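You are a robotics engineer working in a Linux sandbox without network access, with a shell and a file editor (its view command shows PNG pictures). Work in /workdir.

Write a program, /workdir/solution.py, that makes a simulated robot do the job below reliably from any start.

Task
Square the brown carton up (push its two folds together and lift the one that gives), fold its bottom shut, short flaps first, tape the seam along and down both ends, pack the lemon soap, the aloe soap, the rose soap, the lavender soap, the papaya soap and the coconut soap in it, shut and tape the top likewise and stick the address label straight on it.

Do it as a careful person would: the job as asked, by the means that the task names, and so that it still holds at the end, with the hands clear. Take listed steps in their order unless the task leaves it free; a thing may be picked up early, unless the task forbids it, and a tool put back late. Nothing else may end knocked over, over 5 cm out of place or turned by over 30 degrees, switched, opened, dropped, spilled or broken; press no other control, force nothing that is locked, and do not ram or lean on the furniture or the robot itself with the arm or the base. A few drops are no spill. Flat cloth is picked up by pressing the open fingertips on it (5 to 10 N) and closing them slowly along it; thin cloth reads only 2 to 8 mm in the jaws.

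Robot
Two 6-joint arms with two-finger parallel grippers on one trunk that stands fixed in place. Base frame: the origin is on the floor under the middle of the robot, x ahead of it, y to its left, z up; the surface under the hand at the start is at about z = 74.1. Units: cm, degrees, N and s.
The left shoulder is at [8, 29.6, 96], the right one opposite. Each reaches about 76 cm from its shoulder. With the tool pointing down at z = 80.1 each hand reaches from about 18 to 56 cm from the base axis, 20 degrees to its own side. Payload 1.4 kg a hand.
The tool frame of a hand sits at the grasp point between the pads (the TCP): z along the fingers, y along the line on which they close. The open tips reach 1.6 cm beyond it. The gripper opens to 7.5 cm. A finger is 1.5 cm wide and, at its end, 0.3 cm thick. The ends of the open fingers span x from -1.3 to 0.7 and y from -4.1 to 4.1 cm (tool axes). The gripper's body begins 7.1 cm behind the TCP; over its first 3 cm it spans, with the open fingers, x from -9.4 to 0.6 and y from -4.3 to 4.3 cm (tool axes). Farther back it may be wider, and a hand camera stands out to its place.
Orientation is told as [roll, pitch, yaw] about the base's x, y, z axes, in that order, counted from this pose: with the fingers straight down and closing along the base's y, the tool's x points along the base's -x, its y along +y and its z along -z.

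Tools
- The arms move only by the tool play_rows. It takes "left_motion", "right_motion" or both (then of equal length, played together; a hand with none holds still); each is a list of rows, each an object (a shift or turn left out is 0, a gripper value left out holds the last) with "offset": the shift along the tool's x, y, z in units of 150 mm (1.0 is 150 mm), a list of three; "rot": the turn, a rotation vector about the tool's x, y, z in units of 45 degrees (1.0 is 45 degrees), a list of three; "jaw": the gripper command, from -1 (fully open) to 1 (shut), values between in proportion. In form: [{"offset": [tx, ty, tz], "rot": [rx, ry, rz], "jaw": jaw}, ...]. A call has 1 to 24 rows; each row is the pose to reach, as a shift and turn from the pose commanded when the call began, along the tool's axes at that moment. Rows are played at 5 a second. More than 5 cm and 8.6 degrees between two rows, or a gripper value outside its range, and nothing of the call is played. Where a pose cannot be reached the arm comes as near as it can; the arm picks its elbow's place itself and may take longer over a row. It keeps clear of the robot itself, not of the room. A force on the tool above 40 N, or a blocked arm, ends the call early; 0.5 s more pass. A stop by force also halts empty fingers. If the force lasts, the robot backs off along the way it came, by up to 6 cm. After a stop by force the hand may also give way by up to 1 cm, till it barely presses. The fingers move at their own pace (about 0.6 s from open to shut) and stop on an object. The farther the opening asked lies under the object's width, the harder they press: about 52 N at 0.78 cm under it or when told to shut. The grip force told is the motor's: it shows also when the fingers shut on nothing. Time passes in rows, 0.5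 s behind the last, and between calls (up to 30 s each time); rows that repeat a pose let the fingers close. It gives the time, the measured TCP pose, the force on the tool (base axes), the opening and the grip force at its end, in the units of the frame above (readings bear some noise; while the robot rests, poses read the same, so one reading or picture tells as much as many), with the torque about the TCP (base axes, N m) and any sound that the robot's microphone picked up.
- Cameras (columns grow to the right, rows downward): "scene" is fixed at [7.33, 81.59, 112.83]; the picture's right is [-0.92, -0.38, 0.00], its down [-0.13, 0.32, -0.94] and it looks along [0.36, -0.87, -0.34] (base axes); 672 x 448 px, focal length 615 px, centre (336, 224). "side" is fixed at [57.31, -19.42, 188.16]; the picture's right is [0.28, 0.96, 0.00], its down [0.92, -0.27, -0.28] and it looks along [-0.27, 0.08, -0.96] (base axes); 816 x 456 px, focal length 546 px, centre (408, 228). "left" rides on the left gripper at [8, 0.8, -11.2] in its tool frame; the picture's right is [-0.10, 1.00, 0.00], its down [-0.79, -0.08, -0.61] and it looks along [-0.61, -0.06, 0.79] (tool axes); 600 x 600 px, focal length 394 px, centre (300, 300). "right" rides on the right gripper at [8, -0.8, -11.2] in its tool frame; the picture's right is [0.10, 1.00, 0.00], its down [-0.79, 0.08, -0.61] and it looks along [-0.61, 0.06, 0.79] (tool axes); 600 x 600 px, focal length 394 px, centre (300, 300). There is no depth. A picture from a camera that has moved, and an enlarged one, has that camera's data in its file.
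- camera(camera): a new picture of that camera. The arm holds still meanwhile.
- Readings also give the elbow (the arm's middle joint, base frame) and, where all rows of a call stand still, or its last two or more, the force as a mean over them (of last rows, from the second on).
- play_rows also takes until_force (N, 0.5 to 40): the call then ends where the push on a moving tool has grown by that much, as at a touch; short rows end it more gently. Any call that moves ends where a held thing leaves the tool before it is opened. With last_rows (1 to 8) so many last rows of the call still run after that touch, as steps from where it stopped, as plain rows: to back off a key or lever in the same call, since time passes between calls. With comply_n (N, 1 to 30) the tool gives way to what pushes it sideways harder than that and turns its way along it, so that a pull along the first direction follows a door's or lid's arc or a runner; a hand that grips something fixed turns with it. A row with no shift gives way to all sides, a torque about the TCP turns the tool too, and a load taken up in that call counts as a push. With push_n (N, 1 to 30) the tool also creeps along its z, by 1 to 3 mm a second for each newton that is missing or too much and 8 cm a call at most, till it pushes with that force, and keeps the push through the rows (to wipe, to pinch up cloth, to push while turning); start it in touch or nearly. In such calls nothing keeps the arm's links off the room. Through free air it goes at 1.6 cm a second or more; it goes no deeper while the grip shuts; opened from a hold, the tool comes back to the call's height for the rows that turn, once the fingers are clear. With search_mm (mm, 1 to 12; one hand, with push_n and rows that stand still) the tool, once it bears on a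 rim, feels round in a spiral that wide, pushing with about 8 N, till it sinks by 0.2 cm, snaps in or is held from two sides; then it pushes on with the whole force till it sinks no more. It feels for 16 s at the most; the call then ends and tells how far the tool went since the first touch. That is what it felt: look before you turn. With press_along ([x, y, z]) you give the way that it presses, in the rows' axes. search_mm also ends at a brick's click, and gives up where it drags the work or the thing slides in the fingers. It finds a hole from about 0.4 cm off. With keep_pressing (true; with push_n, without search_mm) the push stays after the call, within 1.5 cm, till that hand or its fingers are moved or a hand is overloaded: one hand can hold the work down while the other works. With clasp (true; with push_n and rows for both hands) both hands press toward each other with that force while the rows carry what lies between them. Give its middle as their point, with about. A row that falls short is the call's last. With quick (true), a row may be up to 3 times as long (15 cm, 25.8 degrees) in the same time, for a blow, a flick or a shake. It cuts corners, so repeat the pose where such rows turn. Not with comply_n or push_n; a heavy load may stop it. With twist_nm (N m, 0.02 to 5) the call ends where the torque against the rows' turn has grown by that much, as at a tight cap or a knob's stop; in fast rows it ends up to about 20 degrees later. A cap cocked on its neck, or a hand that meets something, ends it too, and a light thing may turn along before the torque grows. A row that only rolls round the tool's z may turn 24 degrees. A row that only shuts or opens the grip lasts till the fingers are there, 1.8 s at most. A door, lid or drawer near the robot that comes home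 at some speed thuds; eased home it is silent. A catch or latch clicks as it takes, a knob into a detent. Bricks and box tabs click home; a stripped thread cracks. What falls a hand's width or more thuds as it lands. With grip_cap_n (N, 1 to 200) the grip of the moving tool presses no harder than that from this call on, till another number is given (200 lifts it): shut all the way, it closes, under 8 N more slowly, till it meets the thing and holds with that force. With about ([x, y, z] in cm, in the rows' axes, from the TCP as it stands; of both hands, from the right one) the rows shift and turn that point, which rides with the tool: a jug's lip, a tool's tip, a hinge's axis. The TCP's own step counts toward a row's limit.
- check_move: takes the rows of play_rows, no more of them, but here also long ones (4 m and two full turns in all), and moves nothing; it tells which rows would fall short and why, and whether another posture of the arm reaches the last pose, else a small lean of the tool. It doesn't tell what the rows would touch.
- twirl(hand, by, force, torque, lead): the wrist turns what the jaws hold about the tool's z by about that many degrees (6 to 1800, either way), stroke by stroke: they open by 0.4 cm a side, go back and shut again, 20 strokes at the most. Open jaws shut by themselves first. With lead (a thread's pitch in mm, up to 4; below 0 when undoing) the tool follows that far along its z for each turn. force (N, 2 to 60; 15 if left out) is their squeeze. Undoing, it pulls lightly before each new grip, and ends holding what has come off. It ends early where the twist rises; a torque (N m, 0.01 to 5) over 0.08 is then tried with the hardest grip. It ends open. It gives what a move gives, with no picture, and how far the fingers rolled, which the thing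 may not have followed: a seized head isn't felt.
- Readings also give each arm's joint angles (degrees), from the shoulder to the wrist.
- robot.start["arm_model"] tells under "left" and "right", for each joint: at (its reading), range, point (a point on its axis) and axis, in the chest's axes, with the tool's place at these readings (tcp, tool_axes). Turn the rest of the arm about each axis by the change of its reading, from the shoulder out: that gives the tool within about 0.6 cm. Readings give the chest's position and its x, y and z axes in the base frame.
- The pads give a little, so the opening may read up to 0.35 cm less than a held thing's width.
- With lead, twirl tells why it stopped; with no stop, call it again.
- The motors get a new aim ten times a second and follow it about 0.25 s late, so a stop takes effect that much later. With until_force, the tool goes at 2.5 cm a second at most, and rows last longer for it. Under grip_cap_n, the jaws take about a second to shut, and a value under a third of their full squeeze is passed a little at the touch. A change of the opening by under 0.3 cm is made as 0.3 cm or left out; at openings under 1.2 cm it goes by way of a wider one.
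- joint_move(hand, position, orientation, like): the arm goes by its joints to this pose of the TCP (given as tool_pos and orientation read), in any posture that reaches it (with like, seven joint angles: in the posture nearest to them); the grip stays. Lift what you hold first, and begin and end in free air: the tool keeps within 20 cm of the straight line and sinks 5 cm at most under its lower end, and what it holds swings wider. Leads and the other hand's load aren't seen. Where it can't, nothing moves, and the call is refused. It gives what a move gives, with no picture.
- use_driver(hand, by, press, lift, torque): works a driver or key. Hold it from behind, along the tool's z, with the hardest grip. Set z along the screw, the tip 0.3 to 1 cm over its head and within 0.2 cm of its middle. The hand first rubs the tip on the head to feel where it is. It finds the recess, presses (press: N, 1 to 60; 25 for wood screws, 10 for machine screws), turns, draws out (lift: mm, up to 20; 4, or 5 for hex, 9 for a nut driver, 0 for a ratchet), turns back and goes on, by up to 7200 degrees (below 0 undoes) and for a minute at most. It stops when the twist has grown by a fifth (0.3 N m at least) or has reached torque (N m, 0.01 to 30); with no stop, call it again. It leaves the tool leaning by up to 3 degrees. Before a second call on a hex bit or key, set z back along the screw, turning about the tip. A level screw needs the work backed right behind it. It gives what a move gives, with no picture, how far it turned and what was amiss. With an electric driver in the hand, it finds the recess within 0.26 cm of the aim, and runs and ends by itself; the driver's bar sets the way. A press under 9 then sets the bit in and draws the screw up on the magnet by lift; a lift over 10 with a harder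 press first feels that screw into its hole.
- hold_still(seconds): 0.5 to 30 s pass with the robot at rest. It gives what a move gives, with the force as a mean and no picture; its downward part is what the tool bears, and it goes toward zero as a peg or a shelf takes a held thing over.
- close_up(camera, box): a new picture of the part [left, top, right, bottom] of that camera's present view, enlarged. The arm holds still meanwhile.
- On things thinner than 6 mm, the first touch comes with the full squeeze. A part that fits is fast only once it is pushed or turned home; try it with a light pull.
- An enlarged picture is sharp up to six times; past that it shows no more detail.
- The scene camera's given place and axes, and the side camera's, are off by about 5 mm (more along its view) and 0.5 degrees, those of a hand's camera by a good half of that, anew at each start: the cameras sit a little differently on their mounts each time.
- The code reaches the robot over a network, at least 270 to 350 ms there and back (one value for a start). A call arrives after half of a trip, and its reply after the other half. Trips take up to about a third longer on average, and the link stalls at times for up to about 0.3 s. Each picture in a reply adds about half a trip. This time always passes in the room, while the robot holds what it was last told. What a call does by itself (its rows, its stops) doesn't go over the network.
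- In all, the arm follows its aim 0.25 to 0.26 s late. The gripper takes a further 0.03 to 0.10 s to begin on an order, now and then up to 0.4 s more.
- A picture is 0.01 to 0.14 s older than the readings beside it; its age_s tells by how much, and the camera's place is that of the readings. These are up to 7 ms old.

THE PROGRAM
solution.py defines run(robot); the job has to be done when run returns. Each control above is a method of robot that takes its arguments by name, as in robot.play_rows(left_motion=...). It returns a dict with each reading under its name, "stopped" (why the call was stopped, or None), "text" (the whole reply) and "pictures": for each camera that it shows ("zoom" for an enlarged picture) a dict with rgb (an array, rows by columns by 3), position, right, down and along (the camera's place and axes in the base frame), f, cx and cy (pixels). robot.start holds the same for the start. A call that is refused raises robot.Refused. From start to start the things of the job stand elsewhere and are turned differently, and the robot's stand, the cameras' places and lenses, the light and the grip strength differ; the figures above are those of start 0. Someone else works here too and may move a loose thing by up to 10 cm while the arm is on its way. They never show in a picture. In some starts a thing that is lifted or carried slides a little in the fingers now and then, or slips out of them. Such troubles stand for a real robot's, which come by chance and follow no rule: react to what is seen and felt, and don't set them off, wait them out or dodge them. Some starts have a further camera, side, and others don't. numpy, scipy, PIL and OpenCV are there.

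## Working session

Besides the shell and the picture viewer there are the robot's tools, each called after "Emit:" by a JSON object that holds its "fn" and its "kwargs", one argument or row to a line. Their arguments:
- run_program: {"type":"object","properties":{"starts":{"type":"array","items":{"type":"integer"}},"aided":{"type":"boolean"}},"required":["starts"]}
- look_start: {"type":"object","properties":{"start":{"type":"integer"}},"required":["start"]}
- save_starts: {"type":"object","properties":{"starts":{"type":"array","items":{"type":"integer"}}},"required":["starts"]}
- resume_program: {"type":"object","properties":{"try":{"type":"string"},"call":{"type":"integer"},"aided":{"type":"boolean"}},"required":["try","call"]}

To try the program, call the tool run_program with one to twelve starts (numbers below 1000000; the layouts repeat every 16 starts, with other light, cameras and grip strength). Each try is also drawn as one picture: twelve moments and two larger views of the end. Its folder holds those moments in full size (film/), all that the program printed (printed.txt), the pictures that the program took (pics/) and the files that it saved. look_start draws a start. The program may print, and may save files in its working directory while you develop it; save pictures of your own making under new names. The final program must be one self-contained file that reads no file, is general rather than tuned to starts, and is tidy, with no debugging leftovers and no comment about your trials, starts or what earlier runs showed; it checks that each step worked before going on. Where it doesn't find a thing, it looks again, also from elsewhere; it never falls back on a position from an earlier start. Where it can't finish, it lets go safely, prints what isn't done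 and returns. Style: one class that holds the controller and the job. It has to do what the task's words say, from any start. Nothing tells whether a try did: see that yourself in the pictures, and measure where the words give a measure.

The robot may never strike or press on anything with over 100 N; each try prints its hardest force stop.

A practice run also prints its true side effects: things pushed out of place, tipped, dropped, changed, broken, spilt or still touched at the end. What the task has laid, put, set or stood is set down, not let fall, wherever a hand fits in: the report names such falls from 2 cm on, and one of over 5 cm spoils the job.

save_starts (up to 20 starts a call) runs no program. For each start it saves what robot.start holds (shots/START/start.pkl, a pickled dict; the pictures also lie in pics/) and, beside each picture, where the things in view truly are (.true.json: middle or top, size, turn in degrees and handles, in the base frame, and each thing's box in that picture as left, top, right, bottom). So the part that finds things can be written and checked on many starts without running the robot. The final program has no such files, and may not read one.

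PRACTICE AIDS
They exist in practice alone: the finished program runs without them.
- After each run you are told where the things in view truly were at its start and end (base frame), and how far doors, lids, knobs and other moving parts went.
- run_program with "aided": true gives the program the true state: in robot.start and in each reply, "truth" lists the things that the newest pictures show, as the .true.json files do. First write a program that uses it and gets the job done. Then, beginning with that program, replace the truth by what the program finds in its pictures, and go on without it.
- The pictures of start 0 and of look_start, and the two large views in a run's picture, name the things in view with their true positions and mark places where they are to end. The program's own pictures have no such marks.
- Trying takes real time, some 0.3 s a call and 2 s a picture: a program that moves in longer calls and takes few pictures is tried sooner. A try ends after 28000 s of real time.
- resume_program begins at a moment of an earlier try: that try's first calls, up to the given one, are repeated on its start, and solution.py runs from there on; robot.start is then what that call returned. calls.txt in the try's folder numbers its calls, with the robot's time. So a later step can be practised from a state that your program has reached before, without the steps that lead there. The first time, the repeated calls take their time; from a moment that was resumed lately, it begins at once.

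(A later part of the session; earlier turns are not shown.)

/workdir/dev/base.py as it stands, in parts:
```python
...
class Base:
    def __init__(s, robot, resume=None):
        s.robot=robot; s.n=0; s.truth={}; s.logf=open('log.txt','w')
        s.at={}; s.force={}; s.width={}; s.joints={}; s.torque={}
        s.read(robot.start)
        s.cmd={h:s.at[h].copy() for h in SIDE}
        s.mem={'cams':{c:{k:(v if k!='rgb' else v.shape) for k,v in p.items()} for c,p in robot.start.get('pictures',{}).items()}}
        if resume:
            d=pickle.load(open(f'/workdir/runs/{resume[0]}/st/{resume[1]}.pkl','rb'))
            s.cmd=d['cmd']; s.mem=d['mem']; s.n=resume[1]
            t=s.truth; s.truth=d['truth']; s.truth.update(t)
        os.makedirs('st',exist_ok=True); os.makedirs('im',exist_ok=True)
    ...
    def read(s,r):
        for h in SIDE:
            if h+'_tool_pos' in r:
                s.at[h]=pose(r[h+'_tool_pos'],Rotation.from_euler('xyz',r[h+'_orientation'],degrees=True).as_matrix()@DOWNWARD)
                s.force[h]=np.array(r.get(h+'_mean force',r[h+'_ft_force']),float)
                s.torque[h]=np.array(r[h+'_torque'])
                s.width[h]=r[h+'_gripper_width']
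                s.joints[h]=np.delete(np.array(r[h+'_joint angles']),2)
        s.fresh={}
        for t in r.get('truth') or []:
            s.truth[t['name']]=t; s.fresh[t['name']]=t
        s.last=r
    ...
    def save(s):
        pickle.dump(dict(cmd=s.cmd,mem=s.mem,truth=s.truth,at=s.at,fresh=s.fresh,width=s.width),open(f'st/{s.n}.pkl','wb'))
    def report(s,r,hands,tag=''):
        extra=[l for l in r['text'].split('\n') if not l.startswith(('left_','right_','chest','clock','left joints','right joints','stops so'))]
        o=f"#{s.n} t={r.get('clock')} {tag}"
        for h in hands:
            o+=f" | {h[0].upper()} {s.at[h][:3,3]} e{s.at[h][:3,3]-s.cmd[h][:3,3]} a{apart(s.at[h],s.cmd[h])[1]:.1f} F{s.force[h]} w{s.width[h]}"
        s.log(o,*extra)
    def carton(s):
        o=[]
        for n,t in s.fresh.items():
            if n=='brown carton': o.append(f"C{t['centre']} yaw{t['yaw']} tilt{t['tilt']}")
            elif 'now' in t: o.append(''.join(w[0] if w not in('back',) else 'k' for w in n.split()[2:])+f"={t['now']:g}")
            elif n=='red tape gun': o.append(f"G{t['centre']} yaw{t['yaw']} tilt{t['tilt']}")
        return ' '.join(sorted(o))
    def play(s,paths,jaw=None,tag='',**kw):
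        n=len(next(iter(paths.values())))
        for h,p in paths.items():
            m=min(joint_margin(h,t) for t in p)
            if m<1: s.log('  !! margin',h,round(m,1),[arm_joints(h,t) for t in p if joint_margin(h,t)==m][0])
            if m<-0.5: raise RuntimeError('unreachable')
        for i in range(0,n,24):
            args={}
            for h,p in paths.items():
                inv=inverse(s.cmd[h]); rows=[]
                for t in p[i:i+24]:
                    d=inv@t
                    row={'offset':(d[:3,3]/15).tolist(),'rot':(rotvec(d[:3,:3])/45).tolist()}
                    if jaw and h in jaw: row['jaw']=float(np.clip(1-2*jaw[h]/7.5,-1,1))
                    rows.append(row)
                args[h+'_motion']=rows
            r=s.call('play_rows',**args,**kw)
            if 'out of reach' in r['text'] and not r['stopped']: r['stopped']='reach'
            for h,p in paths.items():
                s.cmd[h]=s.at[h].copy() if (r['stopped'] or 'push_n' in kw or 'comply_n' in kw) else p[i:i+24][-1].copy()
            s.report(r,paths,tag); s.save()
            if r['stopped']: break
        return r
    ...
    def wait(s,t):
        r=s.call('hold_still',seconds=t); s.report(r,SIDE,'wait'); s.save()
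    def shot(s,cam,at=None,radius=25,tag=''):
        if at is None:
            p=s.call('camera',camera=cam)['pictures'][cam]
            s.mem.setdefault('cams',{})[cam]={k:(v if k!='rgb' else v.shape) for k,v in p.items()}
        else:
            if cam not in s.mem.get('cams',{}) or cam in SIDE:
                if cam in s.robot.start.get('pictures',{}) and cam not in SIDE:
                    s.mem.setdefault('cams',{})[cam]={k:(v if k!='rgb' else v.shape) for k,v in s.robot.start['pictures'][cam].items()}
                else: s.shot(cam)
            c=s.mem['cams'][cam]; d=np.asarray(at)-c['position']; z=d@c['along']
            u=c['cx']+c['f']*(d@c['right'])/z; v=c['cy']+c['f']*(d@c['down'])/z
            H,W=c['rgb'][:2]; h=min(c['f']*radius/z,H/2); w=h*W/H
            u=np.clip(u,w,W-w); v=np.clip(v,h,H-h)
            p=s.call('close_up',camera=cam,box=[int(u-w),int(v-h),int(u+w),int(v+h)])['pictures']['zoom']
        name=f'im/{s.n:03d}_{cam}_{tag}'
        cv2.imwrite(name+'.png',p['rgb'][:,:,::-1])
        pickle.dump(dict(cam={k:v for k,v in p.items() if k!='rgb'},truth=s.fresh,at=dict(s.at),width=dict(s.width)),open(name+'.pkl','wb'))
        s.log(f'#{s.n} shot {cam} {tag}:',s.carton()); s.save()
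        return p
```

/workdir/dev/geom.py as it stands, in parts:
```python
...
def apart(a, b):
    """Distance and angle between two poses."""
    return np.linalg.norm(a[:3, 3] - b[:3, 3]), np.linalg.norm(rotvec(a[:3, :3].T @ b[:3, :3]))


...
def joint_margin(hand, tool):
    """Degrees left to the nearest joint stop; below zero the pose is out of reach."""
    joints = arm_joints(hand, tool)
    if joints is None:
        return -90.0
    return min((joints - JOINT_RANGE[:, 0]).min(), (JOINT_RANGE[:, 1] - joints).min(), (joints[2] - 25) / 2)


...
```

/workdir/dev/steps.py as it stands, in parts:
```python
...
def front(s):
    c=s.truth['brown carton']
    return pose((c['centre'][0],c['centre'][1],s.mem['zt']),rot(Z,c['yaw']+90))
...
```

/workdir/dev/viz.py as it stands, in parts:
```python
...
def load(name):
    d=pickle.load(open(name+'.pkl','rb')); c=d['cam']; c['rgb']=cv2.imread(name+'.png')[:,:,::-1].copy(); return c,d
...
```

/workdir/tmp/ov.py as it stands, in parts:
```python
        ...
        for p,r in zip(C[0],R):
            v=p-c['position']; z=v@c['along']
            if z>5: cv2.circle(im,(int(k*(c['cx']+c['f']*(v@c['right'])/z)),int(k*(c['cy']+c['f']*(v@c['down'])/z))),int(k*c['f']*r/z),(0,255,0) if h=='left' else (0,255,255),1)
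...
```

View /workdir/tmp/m.png

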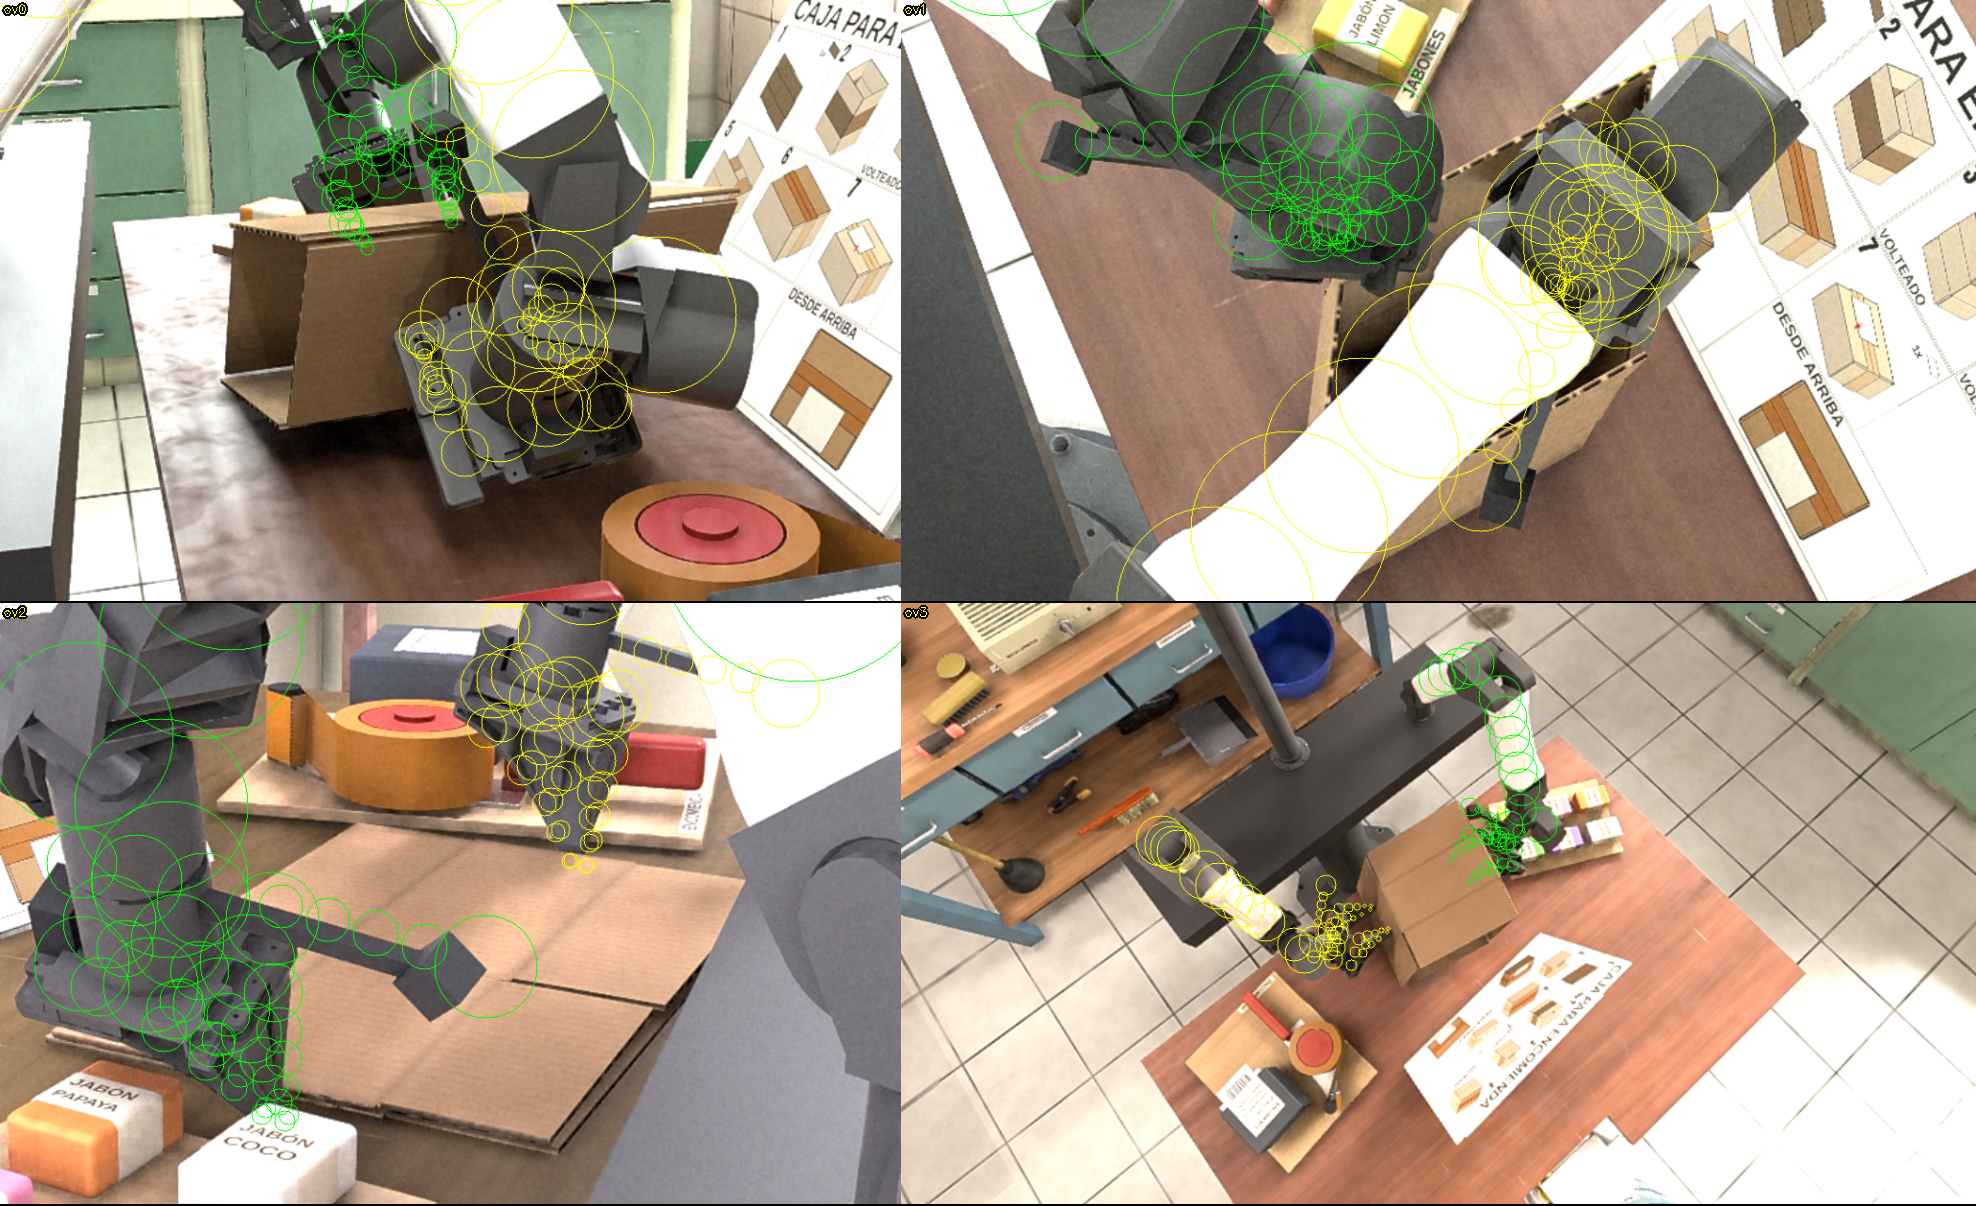

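```bash
cd /workdir && mkdir -p src && cat > src/a_geometry.py <<'EOF'
"""Squares a carton up, tapes its bottom, packs six soaps, tapes its top and labels it.

Units are cm, degrees and N. Poses are 4 x 4 matrices in the base frame. The geometry
functions also take stacks of values, so that many candidate motions are rated at once.
"""
import cv2
import numpy as np
from scipy.optimize import least_squares
from scipy.spatial.transform import Rotation

X, Y, Z = np.eye(3)


# Geometry

def vec(*values):
    return np.stack(np.broadcast_arrays(*values), -1).astype(float)


def norm(vectors):
    return np.linalg.norm(vectors, axis=-1)


def unit(vectors):
    return vectors / np.maximum(norm(vectors), 1e-12)[..., None]


def sind(angle):
    return np.sin(np.radians(angle))


def cosd(angle):
    return np.cos(np.radians(angle))


def atan2d(y, x):
    return np.degrees(np.arctan2(y, x))


def wrap(angle, period=360.0):
    return (angle + period / 2) % period - period / 2


def mix(a, b, share):
    return a + (b - a) * np.clip(share, 0, 1)


def from_rotvec(degrees):
    degrees = np.asarray(degrees, float)
    return Rotation.from_rotvec(np.radians(degrees).reshape(-1, 3)).as_matrix().reshape(degrees.shape + (3,))


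def rotvec(matrix):
    turns = Rotation.from_matrix(matrix[..., :3, :3].reshape(-1, 3, 3)).as_rotvec()
    return np.degrees(turns).reshape(matrix.shape[:-2] + (3,))


def pose(position=(0, 0, 0), axes=np.eye(3)):
    position = np.asarray(position, float)
    matrix = np.zeros(np.broadcast_shapes(position.shape[:-1], axes.shape[:-2]) + (4, 4))
    matrix[..., :3, :3], matrix[..., :3, 3], matrix[..., 3, 3] = axes[..., :3, :3], position, 1
    return matrix


def shift(x=0, y=0, z=0):
    return pose(vec(x, y, z))


def turn(x=0, y=0, z=0):
    """A turn by this rotation vector."""
    return pose(axes=from_rotvec(vec(x, y, z)))


def place(matrix):
    return matrix[..., :3, 3]


def heading(matrix, axis=0):
    return atan2d(matrix[..., 1, axis], matrix[..., 0, axis])


def inverse(matrix):
    return np.linalg.inv(matrix)


def apply(matrix, points):
    return (matrix[..., :3, :3] @ np.asarray(points, float)[..., None])[..., 0] + place(matrix)


def blend(a, b, share):
    axes = a[:3, :3] @ from_rotvec(share * rotvec(inverse(a) @ b))
    return pose(place(a) + share * (place(b) - place(a)), axes)


def apart(a, b):
    """Distance and angle between two poses."""
    return norm(place(a) - place(b)), norm(rotvec(inverse(a) @ b))


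def block(frame, xs, ys, zs):
    """A cuboid between these bounds of a frame, as its middle's pose and its half sizes."""
    bounds = np.array([xs, ys, zs], float)
    return frame @ pose(bounds.mean(1)), np.ptp(bounds, axis=1) / 2


def block_gaps(points, blocks):
    """Signed distance of each point of some point sets from the nearest block."""
    points = np.swapaxes(points, -1, -2).astype(np.float32)
    gaps = np.full(points.shape[:-2] + points.shape[-1:], 99, np.float32)
    for middle, half in blocks:
        back = inverse(middle).astype(np.float32)
        over = np.abs(back[..., :3, :3] @ points + back[..., :3, 3:]) - half[:, None].astype(np.float32)
        gaps = np.minimum(gaps, np.sqrt((np.maximum(over, 0) ** 2).sum(-2)) + np.minimum(over.max(-2), 0))
    return gaps


def search(cost, bounds, count=160, rounds=7):
    """Cross-entropy search. The cost takes one column of values for each pair of bounds."""
    random = np.random.default_rng(0)
    low, high = np.array(bounds, float).T
    trials = random.uniform(low, high, (2 * count, len(low)))
    trials[0] = (low + high) / 2
    for _ in range(rounds):
        costs = cost(*trials.T[:, :, None])
        elite = trials[np.argsort(costs)[:count // 10]]
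        spread = elite.std(0) + (high - low) / 100
        trials = np.clip(random.normal(elite[random.integers(4, size=count)], 0.7 * spread), low, high)
        trials[:4] = elite[:4]
    return elite[0], costs.min()
EOF
cat > src/b_arm.py <<'EOF'
# The arms

SIDE = {"left": 1.0, "right": -1.0}
OTHER = {"left": "right", "right": "left"}
DOWNWARD = turn(y=180)
JOINT_RANGE = np.array([[-148, 173], [-88, 118], [2, 175], [-88, 88], [2, 178], [-118, 118]], float)
JOINT_STIFFNESS = vec(80, 80, 80, 10, 10, 10)
UPPER_ARM, FOREARM, FOREARM_BEND, WRIST_LINK = 26.4, 25.22, 13.76, 7.4
KNUCKLE = vec(-4.4, 0, -16.63)
TIP = vec(-0.3, 0, 1.6)
WIDE_OPEN = 7.5
NO_BALLS = np.zeros((0, 4))
FINGER_BALLS = np.array([
    [0.1, 0.2, 1.1, 0.5], [-1, 0.2, 1.1, 0.5], [0, 0.4, -0.5, 0.6], [-2.2, 0.4, -0.5, 0.6],
    [-0.2, 0.7, -2.1, 0.8], [-3.3, 0.7, -2.1, 0.8], [-0.4, 0.9, -3.8, 1], [-2.8, 0.9, -3.8, 1],
    [-5.1, 0.9, -3.8, 1], [-0.7, 1.2, -5.8, 1.3], [-4.2, 1.2, -5.8, 1.3], [-7.8, 1.2, -5.8, 1.3]])
PALM_BALLS = np.array(
    [[x, y, -8.8, 2.1] for x in (-1.1, -4.4, -7.7) for y in (-2.6, 2.6)]
    + [[-1.1, 0, -8.8, 2], [-7.7, 0, -10, 2.3], [-4.4, 0, -12.5, 3.2], [-4.4, 0, -16.6, 3.4]]
    + [[x, 0, -12.8, 0.9] for x in (1, 3.5, 6)] + [[8.7, 0, -12, 1.8]])


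def arm_joints(hand, tool):
    """Joint angles for a tool pose, and the degrees left to the nearest stop."""
    side = SIDE[hand]
    x, y, z = np.moveaxis(apply(tool, KNUCKLE) - vec(6, 30 * side, 96), -1, 0)
    local = turn(z=-atan2d(y, x)) @ tool @ DOWNWARD
    pitch = atan2d(local[..., 0, 2], local[..., 2, 2])
    roll = -np.degrees(np.arcsin(np.clip(local[..., 1, 2], -1, 1)))
    spin = atan2d(local[..., 1, 0], local[..., 1, 1])
    out, up = np.hypot(x, y) - 2 + WRIST_LINK * sind(pitch), z + WRIST_LINK * cosd(pitch)
    stretch = (out**2 + up**2 - UPPER_ARM**2 - FOREARM**2) / (2 * UPPER_ARM * FOREARM)
    bend = np.degrees(np.arccos(np.clip(stretch, -1, 1)))
    q2 = atan2d(out, up) - atan2d(FOREARM * sind(bend), UPPER_ARM + FOREARM * cosd(bend))
    q3 = bend + FOREARM_BEND
    joints = vec(-side * atan2d(y, x), q2, q3, wrap(pitch + 180 - q2 - q3), 90 + side * roll, side * spin)
    return joints, np.minimum(joint_margin(joints), (0.985 - stretch) * 150)


def joint_margin(joints):
    return np.minimum(joints - JOINT_RANGE[:, 0], JOINT_RANGE[:, 1] - joints).min(-1)


def arm_chain(hand, joints):
    """The tool pose, and points along the upper arm, the forearm and the wrist."""
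    side = SIDE[hand]
    q1, q2, q3, q4, q5, q6 = np.moveaxis(joints, -1, 0)

    def along(angle):
        return vec(sind(angle) * cosd(q1), -side * sind(angle) * sind(q1), cosd(angle))

    shoulder = vec(6, 30 * side, 96) + 2 * along(90)
    wrist = shoulder + UPPER_ARM * along(q2) + FOREARM * along(q2 + q3 - FOREARM_BEND)
    knuckle = wrist + WRIST_LINK * along(q2 + q3 + q4)
    axes = turn(z=-side * q1) @ turn(y=q2 + q3 + q4 - 180) @ turn(x=side * (q5 - 90)) @ turn(z=side * q6)
    links = [shoulder + length * along(q2) for length in (13, 20, 26)]
    links += [wrist - length * along(q2 + q3) for length in (0, 4, 8, 12, 16, 21)]
    links.append(knuckle + 6 * along(q2 + q3 + q4 - 90))
    return pose(knuckle, axes @ DOWNWARD) @ pose(-KNUCKLE), np.stack(links, -2)


def arm_balls(hand, joints, opening, load=NO_BALLS):
    """Centres and radii of balls that cover an arm, with their distances from the fingertips."""
    tool, links = arm_chain(hand, joints)
    finger = FINGER_BALLS + vec(0, opening / 2, 0, 0)
    balls = np.r_[finger, finger * vec(1, -1, 1, 1), PALM_BALLS, load]
    centres = balls[:, :3] @ np.swapaxes(tool[..., :3, :3], -1, -2) + place(tool)[..., None, :]
    count = links.shape[-2]
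    return (np.concatenate([centres, links], -2), np.r_[balls[:, 3], [3.8] * count],
            np.r_[np.abs(balls[:, 2] - TIP[2]), [20] * count])


def pressing(hand, tool, force, point=TIP):
    """The command under which the soft arm, held at this pose, exerts a force at a point of the tool."""
    joints = arm_joints(hand, tool)[0]
    here = apply(arm_chain(hand, joints)[0], point)
    nudged = apply(arm_chain(hand, joints[..., None, :] + 0.01 * np.eye(6))[0], point)
    levers = (nudged - here[..., None, :]) / 100 / np.radians(0.01)
    torques = (levers * np.asarray(force, float)[..., None, :]).sum(-1)
    return arm_chain(hand, joints + np.degrees(torques / JOINT_STIFFNESS))[0]


def fingertip(point, lean_x, lean_y, yaw):
    """The tool pose with the fingertips at a point, pointing down and leaning toward +x and +y."""
    return pose(point, turn(lean_y, -lean_x) @ turn(z=yaw) @ DOWNWARD) @ pose(-TIP)
EOF
cat > src/c_things.py <<'EOF'
# The things. The carton's frame lies in its middle: x along the long walls, z toward the top.

LENGTH, WIDTH, HALF_HEIGHT, FLAP, BOARD = 22.0, 16.0, 5.1, 8.0, 0.36
FRONT, LEFT, BACK, RIGHT = range(4)
BOTTOM, TOP = range(2)
ROBOT_BLOCKS = [block(pose(), (-10, 14), (-42, 42), (84.5, 89.5)), block(pose(), (-2.5, 2.5), (-2.5, 2.5), (89, 200))]


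def wall_frame(wall, shear=90):
    """A frame in the middle of a wall's inner face: x along it, y into the carton."""
    x, y, yaw = ((WIDTH / 2 * cosd(shear), -WIDTH / 2 * sind(shear), 0), (LENGTH / 2, 0, 180 - shear))[wall % 2]
    return turn(z=180 * (wall // 2)) @ shift(x, y) @ turn(z=yaw)


def flap_frame(wall, end, angle, shear=90):
    """A frame on a flap's crease: x along it, y toward the flap's inner side, z to its free edge."""
    crease = HALF_HEIGHT - BOARD * (wall % 2)
    return wall_frame(wall, shear) @ turn(y=180 * (end == BOTTOM)) @ shift(z=crease) @ turn(x=-angle)


def half_span(wall):
    return (LENGTH, WIDTH)[wall % 2] / 2


def carton_blocks(carton, shear, flaps):
    """The walls by their number, and the flaps by end and wall."""
    blocks = {}
    for wall in range(4):
        half = half_span(wall)
        blocks[wall] = block(carton @ wall_frame(wall, shear), (-half, half), (-BOARD, 0), (-HALF_HEIGHT, HALF_HEIGHT))
        for end in (BOTTOM, TOP):
            frame = carton @ flap_frame(wall, end, flaps[end][wall], shear)
            blocks[end, wall] = block(frame, (BOARD - half, half - BOARD), (-BOARD, 0), (0, FLAP))
    return blocks
EOF
cat > src/e_control.py <<'EOF'
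class Packer:
    """The controller and the job."""

    def __init__(self, robot):
        self.robot = robot
        self.at, self.force, self.width = {}, {}, {}
        self.read(robot.start)
        self.aim = dict(self.at)
        self.opening = {hand: WIDE_OPEN for hand in SIDE}
        self.load = {hand: NO_BALLS for hand in SIDE}
        self.table = None
        self.carton, self.shear, self.flaps = None, 2.0, np.zeros((2, 4))
        self.furniture = {}

    # Talking to the robot

    def call(self, name, **arguments):
        reply = getattr(self.robot, name)(**arguments)
        self.read(reply)
        return reply

    def read(self, reply):
        for hand in SIDE:
            if hand + "_tool_pos" in reply:
                axes = Rotation.from_euler("xyz", reply[hand + "_orientation"], degrees=True).as_matrix()
                self.at[hand] = pose(reply[hand + "_tool_pos"], axes) @ DOWNWARD
                self.force[hand] = np.array(reply.get(hand + "_mean force", reply[hand + "_ft_force"]))
                self.width[hand] = reply[hand + "_gripper_width"]

    def play(self, paths, **options):
        """Plays one pose a row for each hand. Tells whether they got to the end."""
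        for hand, path in paths.items():
            if arm_joints(hand, np.array(path))[1].min() < 0:
                raise RuntimeError(f"the {hand} arm can't reach that far")
        for first in range(0, max(map(len, paths.values())), 24):
            parts = {hand: np.array(path[first:first + 24]) for hand, path in paths.items()}
            motions = {}
            for hand, part in parts.items():
                steps = inverse(self.aim[hand]) @ part
                jaw = 1 - 2 * self.opening[hand] / WIDE_OPEN
                motions[hand + "_motion"] = [{"offset": offset.tolist(), "rot": rot.tolist(), "jaw": float(jaw)}
                                             for offset, rot in zip(place(steps) / 15, rotvec(steps) / 45)]
            reply = self.call("play_rows", **motions, **options)
            if reply["stopped"] or "out of reach" in reply["text"]:
                self.aim.update({hand: self.at[hand] for hand in paths})
                return False
            self.aim.update({hand: part[-1] for hand, part in parts.items()})
        return True

    def move(self, ways, step=2.5, bend=6.0, rest=0, **options):
        """Goes in straight lines through the poses given for each hand, by so many cm and degrees a row."""
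        ways = {hand: [self.aim[hand], *np.reshape(way, (-1, 4, 4))] for hand, way in ways.items()}
        paths = {hand: [] for hand in ways}
        for leg in range(max(map(len, ways.values())) - 1):
            ends = {hand: (way + [way[-1]] * (leg + 1))[leg:leg + 2] for hand, way in ways.items()}
            rows = max(1, int(np.ceil(np.max([np.divide(apart(*pair), (step, bend)) for pair in ends.values()]))))
            for hand, pair in ends.items():
                paths[hand] += [blend(*pair, (row + 1) / rows) for row in range(rows)]
        return self.play({hand: path + path[-1:] * rest for hand, path in paths.items()}, **options)

    def grip(self, hand, opening):
        self.opening[hand] = opening
        self.play({hand: [self.aim[hand]] * 5})
        return self.width[hand]

    def wait(self, seconds):
        self.call("hold_still", seconds=seconds)

    # Keeping clear

    def room(self, *but):
        """The blocks of all that stands about, besides the carton and the table."""
        return ROBOT_BLOCKS + [part for name, parts in self.furniture.items() if name not in but for part in parts]

    def panels(self, *but):
        return [part for name, part in carton_blocks(self.carton, self.shear, self.flaps).items() if name not in but]

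    def top(self):
        return block(pose(), (0, 150), (-150, 150), (self.table - 30, self.table))

    def balls(self, hand, tool=None):
        joints = arm_joints(hand, self.at[hand] if tool is None else tool)[0]
        return arm_balls(hand, joints, self.opening[hand], self.load[hand])

    def risk(self, hand, tools, blocks, touched=(), other=None, clear=2.0):
        """How near each of some ways comes to joint stops, to blocks and to the other arm.

        The fingertips may meet the touched blocks. The other hand stays, unless its way is given.
        """
        margin = arm_joints(hand, tools)[1]
        centres, radii, depths = self.balls(hand, tools)
        lack = np.maximum(clear + radii - block_gaps(centres, blocks),
                          np.minimum(clear, depths / 3 - 1.2) + radii - block_gaps(centres, touched))
        theirs, their_radii, _ = self.balls(OTHER[hand], other)
        squares = ((centres**2).sum(-1)[..., None] + (theirs**2).sum(-1)[..., None, :]
                   - 2 * centres @ np.swapaxes(theirs, -1, -2))
        between = (np.sqrt(np.abs(squares).astype(np.float32)) - their_radii.astype(np.float32)).min(-1)
        lack = np.maximum(np.maximum(lack, clear + 1 + radii - between), 0)
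        short = np.maximum(12 - margin, 0)
        return (lack.max(-1)**2 + (lack**2).sum(-1) / 8 + (short / 5)**2 + 50 * (margin < 2)).sum(-1)

    def travel(self, hand, goal, opening=None, blocks=None):
        """Takes a hand through free air to a pose, round whatever is in the way."""
        blocks = self.room() + self.panels() + [self.top()] if blocks is None else blocks
        self.opening[hand] = self.opening[hand] if opening is None else opening
        start, end = arm_joints(hand, np.array([self.aim[hand], goal]))[0]

        def way(detour, count):
            share = np.linspace(0, 1, count)[:, None]
            joints = (mix(start, end, share) + np.sin(np.pi * share) * vec(*detour[:6])
                      + np.sin(2 * np.pi * share) * vec(*detour[6:]))
            low, high = np.minimum(start, end), np.maximum(start, end)
            limits = np.minimum(JOINT_RANGE[:, 0] + [4, 4, 30, 4, 8, 4], low), np.maximum(JOINT_RANGE[:, 1] - 8, high)
            return arm_chain(hand, np.clip(joints, *limits))[0]

        def cost(*detour):
            tools = way(detour, 22)
            length = norm(np.diff(place(tools), axis=-2)).sum(-1)
            return self.risk(hand, tools[:, 1:-1], blocks, clear=3) * (length + 10) / 50 + norm(vec(*detour))[:, 0] / 15

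        detour = np.zeros(12)
        if cost(*detour[:, None, None])[0] > 1.5:
            detour = search(cost, [(-size, size) for size in (30, 40, 40, 45, 30, 30, 15, 20, 20, 20, 15, 15)], 80, 9)[0]
        tools = way(detour, 300)
        length, angle = apart(tools[:-1], tools[1:])
        rows = np.cumsum(np.maximum(length / 3.6, angle / 7.2))
        ends = np.searchsorted(rows, np.linspace(0, rows[-1], int(rows[-1]) + 2)[1:-1])
        if not self.play({hand: [*tools[ends + 1], goal]}):
            raise RuntimeError(f"the {hand} hand was stopped on its way")
EOF
cat > build.py <<'EOF'
"""build.py : concatenates src/*.py into dev/sol.py"""
import glob
parts=[open(f).read().rstrip('\n') for f in sorted(glob.glob('/workdir/src/[a-z]_*.py'))]
out=parts[0]
for p in parts[1:]: out+=('\n\n' if p.startswith('    ') else '\n\n\n')+p
open('/workdir/dev/sol.py','w').write(out+'\n')
EOF
cat > dev/hook.py <<'EOF'
"""dev subclass: logging, truth, resume"""
import os, sys, pickle, time, re, types
exec(open('/workdir/build.py').read())
from sol import *
import sol
np.set_printoptions(precision=1, suppress=True, linewidth=200, legacy='1.25')
WN=['front','left','back','right']
class Dev(Packer):
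    def __init__(s, robot, resume=None):
        s.n=0; s.truth={}; s.fresh={}; s.logf=open('log.txt','w'); s.dry=getattr(robot,'start').get('dry',False); s.cpu=time.process_time()
        for d in ('st','im'): os.makedirs(d,exist_ok=True)
        super().__init__(robot)
        s.cams={c:{k:(v if k!='rgb' else v.shape) for k,v in p.items()} for c,p in robot.start.get('pictures',{}).items()}
        if resume:
            d=pickle.load(open(f'/workdir/runs/{resume[0]}/st/{resume[1]}.pkl','rb'))
            if 'cmd' in d: d=dict(aim=d['cmd'],table=d['mem']['zt'],cams=d['mem']['cams'],truth=d['truth'],at=d['at'],width=d['width'],opening={h:(w if w>.5 else 0) for h,w in d['width'].items()})
            s.__dict__.update(d); s.n=resume[1]
            s.opening={h:min(w,7.5) for h,w in s.opening.items()}
            if not s.dry: s.read(robot.start)
    def log(s,*a):
        print(*a,file=sys.stdout if s.dry else s.logf,flush=True)
    def read(s,r):
        super().read(r)
        if r.get('truth'):
            s.fresh={t['name']:t for t in r['truth']}; s.truth.update(s.fresh)
    def save(s):
        pickle.dump({k:v for k,v in s.__dict__.items() if k not in('robot','logf','dry','cpu','last')},open(f'st/{s.n}.pkl','wb'))
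    def where(s):
        f=sys._getframe(2); o=[]
        while f and len(o)<2:
            if f.f_code.co_name not in('call','play','move','<module>','<listcomp>','<dictcomp>'): o.append(f'{f.f_code.co_name}')
            f=f.f_back
        return '<'.join(o)
    def call(s,name,**kw):
        s.save(); r=super().call(name,**kw); s.n+=1; s.last=r
        if name not in('play_rows','camera','close_up'): s.log(f'#{s.n}',name,s.extra(r))
        return r
    def extra(s,r):
        return ' '.join(l for l in r['text'].split('\n') if not l.startswith(('left_','right_','chest','clock','left joints','right joints','stops so')))[:150]
    def play(s,paths,**kw):
        for h,p in paths.items():
            q,m=arm_joints(h,np.array(p))
            if m.min()<2: s.log('  !! margin',h,round(m.min(),1),q[m.argmin()])
        ok=super().play(paths,**kw); r=s.last
        if s.dry: s.at=dict(s.aim)
        o=f"#{s.n} t{r.get('clock',0):.0f} {s.where()}"
        for h in paths:
            o+=f" |{h[0].upper()} {place(s.at[h])}"+(f" q{arm_joints(h,s.at[h])[0].round()}" if s.dry else f" e{place(s.at[h])-place(s.aim[h])} F{s.force[h].round().astype(int)} w{s.width[h]:.1f}")
        s.log(re.sub(r'\[ +','[',re.sub(r' +',' ',o)),s.extra(r)); s.save()
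        return ok
    def true_carton(s,guess=None):
        """(pose, shear, flaps) fitted to the newest truth"""
        T=s.fresh; flaps=s.flaps.copy(); shear=s.shear; P={}
        for n,t in T.items():
            w=n.split()
            if n=='brown carton': P[FRONT]=t['centre']
            elif n.endswith(' wall'): P[WN.index(w[2])]=t['centre']; shear=180-t['now'] if w[2]=='back' else t['now']
            elif n.endswith(' flap'): k=(int(w[3]=='top'),WN.index(w[2])); P[k]=t['centre']; flaps[k]=t['now']
        M=carton_blocks(pose(),shear,flaps)
        if len(P)<3: return s.carton,shear,flaps
        a=np.array([place(M[k][0]) for k in P]); b=np.array(list(P.values()))
        R=Rotation.align_vectors(b-b.mean(0),a-a.mean(0))[0].as_matrix()
        return pose(b.mean(0)-R@a.mean(0),R),shear,flaps
    def describe(s,C,shear,flaps,known=None):
        f=lambda e:' '.join(f'{flaps[e][w]:.0f}' if known is None or f"brown carton {WN[w]} {('bottom','top')[e]} flap" in known else '?' for w in range(4))
        return f"C{place(C)} u{heading(C):.0f} z{C[2,:3]*57.3} sh{shear:.0f} bot[{f(0)}] top[{f(1)}]"
    def keep(s,p,cam,tag):
        name=f'im/{s.n:03d}_{cam}_{tag}'
        cv2.imwrite(name+'.png',p['rgb'][:,:,::-1])
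        pickle.dump(dict(cam={k:v for k,v in p.items() if k!='rgb' and np.size(v)<100},truth=s.fresh,at=dict(s.at),width=dict(s.width),carton=s.true_carton() if s.fresh else None),open(name+'.pkl','wb'))
    def shot(s,cam,at=None,radius=20,tag='',take=False):
        if s.dry: s.n+=1; return
        if cam in SIDE or radius is None: p=s.call('camera',camera=cam)['pictures'][cam]
        else:
            at=place(s.carton)+3*Z if at is None else at
            c=s.cams[cam]; d=np.asarray(at)-c['position']; z=d@c['along']
            u=c['cx']+c['f']*(d@c['right'])/z; v=c['cy']+c['f']*(d@c['down'])/z
            H,W=c['rgb'][:2]; h=min(c['f']*radius/z,H/2); w=h*W/H
            u=np.clip(u,w,W-w); v=np.clip(v,h,H-h)
            p=s.call('close_up',camera=cam,box=[int(u-w),int(v-h),int(u+w),int(v+h)])['pictures']['zoom']
        s.keep(p,cam,tag)
        if s.fresh:
            st=s.true_carton(); g=s.fresh.get('red tape gun')
            if take: s.carton,s.shear,s.flaps=st
            s.log(f'#{s.n} shot {cam} {tag}:',s.describe(*st,s.fresh) if st[0] is not None else '',f"G{g['centre']} y{g['yaw']} t{g['tilt']}" if g and g['tilt']>1 else '',*[f"{n}{t['centre']}{t.get('size','')}" for n,t in s.fresh.items() if 'tape' in n and 'gun' not in n])
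        s.save(); return p
EOF
cat > dev/dry.py <<'EOF'
"""dry.py START : run exp.py against a fake robot (commands are reached exactly); prints the log"""
import sys, os, json, glob, pickle, time, numpy as np
sys.path.insert(0,'/workdir/dev'); sys.dont_write_bytecode=True
os.makedirs('/workdir/tmp/dry',exist_ok=True); os.chdir('/workdir/tmp/dry')
from hook import *
def start(i):
    i%=16
    st=pickle.load(open(f'/workdir/shots/{i}/start.pkl','rb')); T={}
    for f in glob.glob(f'/workdir/shots/{i}/pics/*.true.json'):
        for t in json.load(open(f))['things']: T[t['name']]=t
    l=T['address label']; yaw=l['yaw']+90
    T['red tape gun']=dict(name='red tape gun',yaw=yaw,tilt=0,centre=[0,0,0],handles=[apply(pose(l['centre'],turn(z=yaw)),(-11.2,12,-4.6)).tolist()])
    st['truth']=list(T.values()); st['dry']=True
    class R:
        start=st
        def __getattr__(s,n): return lambda **k: dict(text='',stopped=None)
    return R()
if __name__=='__main__':
    import exp
    for a in sys.argv[1:]:
        t=time.time(); exp.run(start(int(a))); print('start',a,'took',round(time.time()-t,1))
EOF
cat > src/h_flaps.py <<'EOF'
    # Flaps

    def standing(self):
        """A level frame on the table under the standing carton, with x along the seam and away from the robot."""
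        return pose((*place(self.carton)[:2], self.table), turn(z=wrap(heading(self.carton) + 30, 180) - 30))

    def flap_point(self, end, wall, angle, along, out=6.0):
        """Where a fingertip rests on the outside of a flap that is bent in by this angle."""
        return apply(self.carton @ flap_frame(wall, end, angle, self.shear), vec(along, -0.7, out))

    def plan_fold(self, hand, end, wall, last, alongs):
        """The way on which a closed hand comes down beside a flap and bends it in to an angle."""
        first = self.flaps[end, wall]
        angles = np.r_[first - 25, np.linspace(first - 25, last, int((last - first) / 12) + 3)]
        flaps = self.flaps.tolist()
        flaps[end][wall] = np.maximum(angles, first)
        panels = carton_blocks(self.carton, self.shear, flaps)
        touched = [panels.pop((end, wall)), panels.pop(wall)]
        reach = place(self.carton) - vec(6, 30 * SIDE[hand], 0)
        share = (angles - first) / (last - first)

        def way(along, x0, y0, yaw0, x1, y1, yaw1):
            points = self.flap_point(end, wall, angles, along)
            points[..., 0, 2] += 4
            return fingertip(points, mix(x0, x1, share), mix(y0, y1, share),
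                             atan2d(reach[1], reach[0]) + mix(yaw0, yaw1, share))

        def cost(along, *leans):
            change = norm(vec(*leans[:3]) - vec(*leans[3:]))[:, 0]
            return self.risk(hand, way(along, *leans), self.room() + list(panels.values()), touched) + change / 30

        values, risk = search(cost, [alongs] + [(-50, 50), (-50, 50), (-100, 100)] * 2)
        self.log('fold', wall, values, round(risk, 1))
        return way(*values)

    def crease_short_flap(self, hand, end, wall, last=150, hold=10):
        self.opening[hand] = 0
        way = self.plan_fold(hand, end, wall, last, (-2, 2))
        self.travel(hand, way[0])
        self.move({hand: way}, step=1.5)
        self.shot('side', tag='bent')
        self.wait(hold)
        self.move({hand: way[:-9:-1]})
        self.move({hand: shift(z=6) @ way[-8]})
        self.shot('side', tag='free', take=True)
EOF
cat > dev/exp.py <<'EOF'
from hook import *
def run(robot):
    s=Dev(robot,('031_start9',27))
    s.fresh=pickle.load(open('/workdir/runs/031_start9/st/27.pkl','rb'))['fresh']
    s.carton,s.shear,s.flaps=s.true_carton(); s.log(s.describe(s.carton,s.shear,s.flaps))
    s.carton=s.carton@wall_frame(BACK,s.shear)@inverse(wall_frame(BACK,86)); s.shear=86
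    s.crease_short_flap('right',BOTTOM,LEFT)
    if s.dry: s.flaps[0,1]=85
    s.crease_short_flap('right',BOTTOM,RIGHT,hold=20)
    s.shot('scene')
EOF
python3 dev/dry.py 9
```

```text
C[42.5 -4.7 87.2] u149 z[ -0.3  -0.  -57.3] sh78 bot[0 -0 2 -0] top[0 0 0 0]
fold 1 [ -1.4  14.   27.  -65.2  -4.2  13.2 -64. ] 2.7
#28 t0 travel<crease_short_flap |R [31.5 2.8 102.4] q[42. 8. 94. 50. 80. 77.] 
#29 t0 crease_short_flap<run |R [37.6 -0.8 88.7] q[32. 38. 78. 60. 77. 64.] 
#31 hold_still 
#32 t0 crease_short_flap<run |R [38.4 -1.8 96.9] q[30. 23. 83. 57. 75. 64.] 
#33 t0 crease_short_flap<run |R [38.4 -1.8 102.9] q[30. 24. 68. 71. 75. 64.] 
fold 3 [  1.6  23.9  42.2 -23.2  21.5  -8.  -81.2] 2.8
#35 t0 travel<crease_short_flap |R [55.4 -12.6 102.1] q[8. 39. 54. 53. 53. 9.] 
#36 t0 crease_short_flap<run |R [50. -7.3 88.5] q[28. 40. 72. 52. 107. 74.] 
#38 hold_still 
#39 t0 crease_short_flap<run |R [48.7 -7.4 96.7] q[21. 28. 77. 45. 79. 38.] 
#40 t0 crease_short_flap<run |R [48.7 -7.4 102.7] q[21. 30. 61. 60. 79. 38.] 
start 9 took 2.1
```

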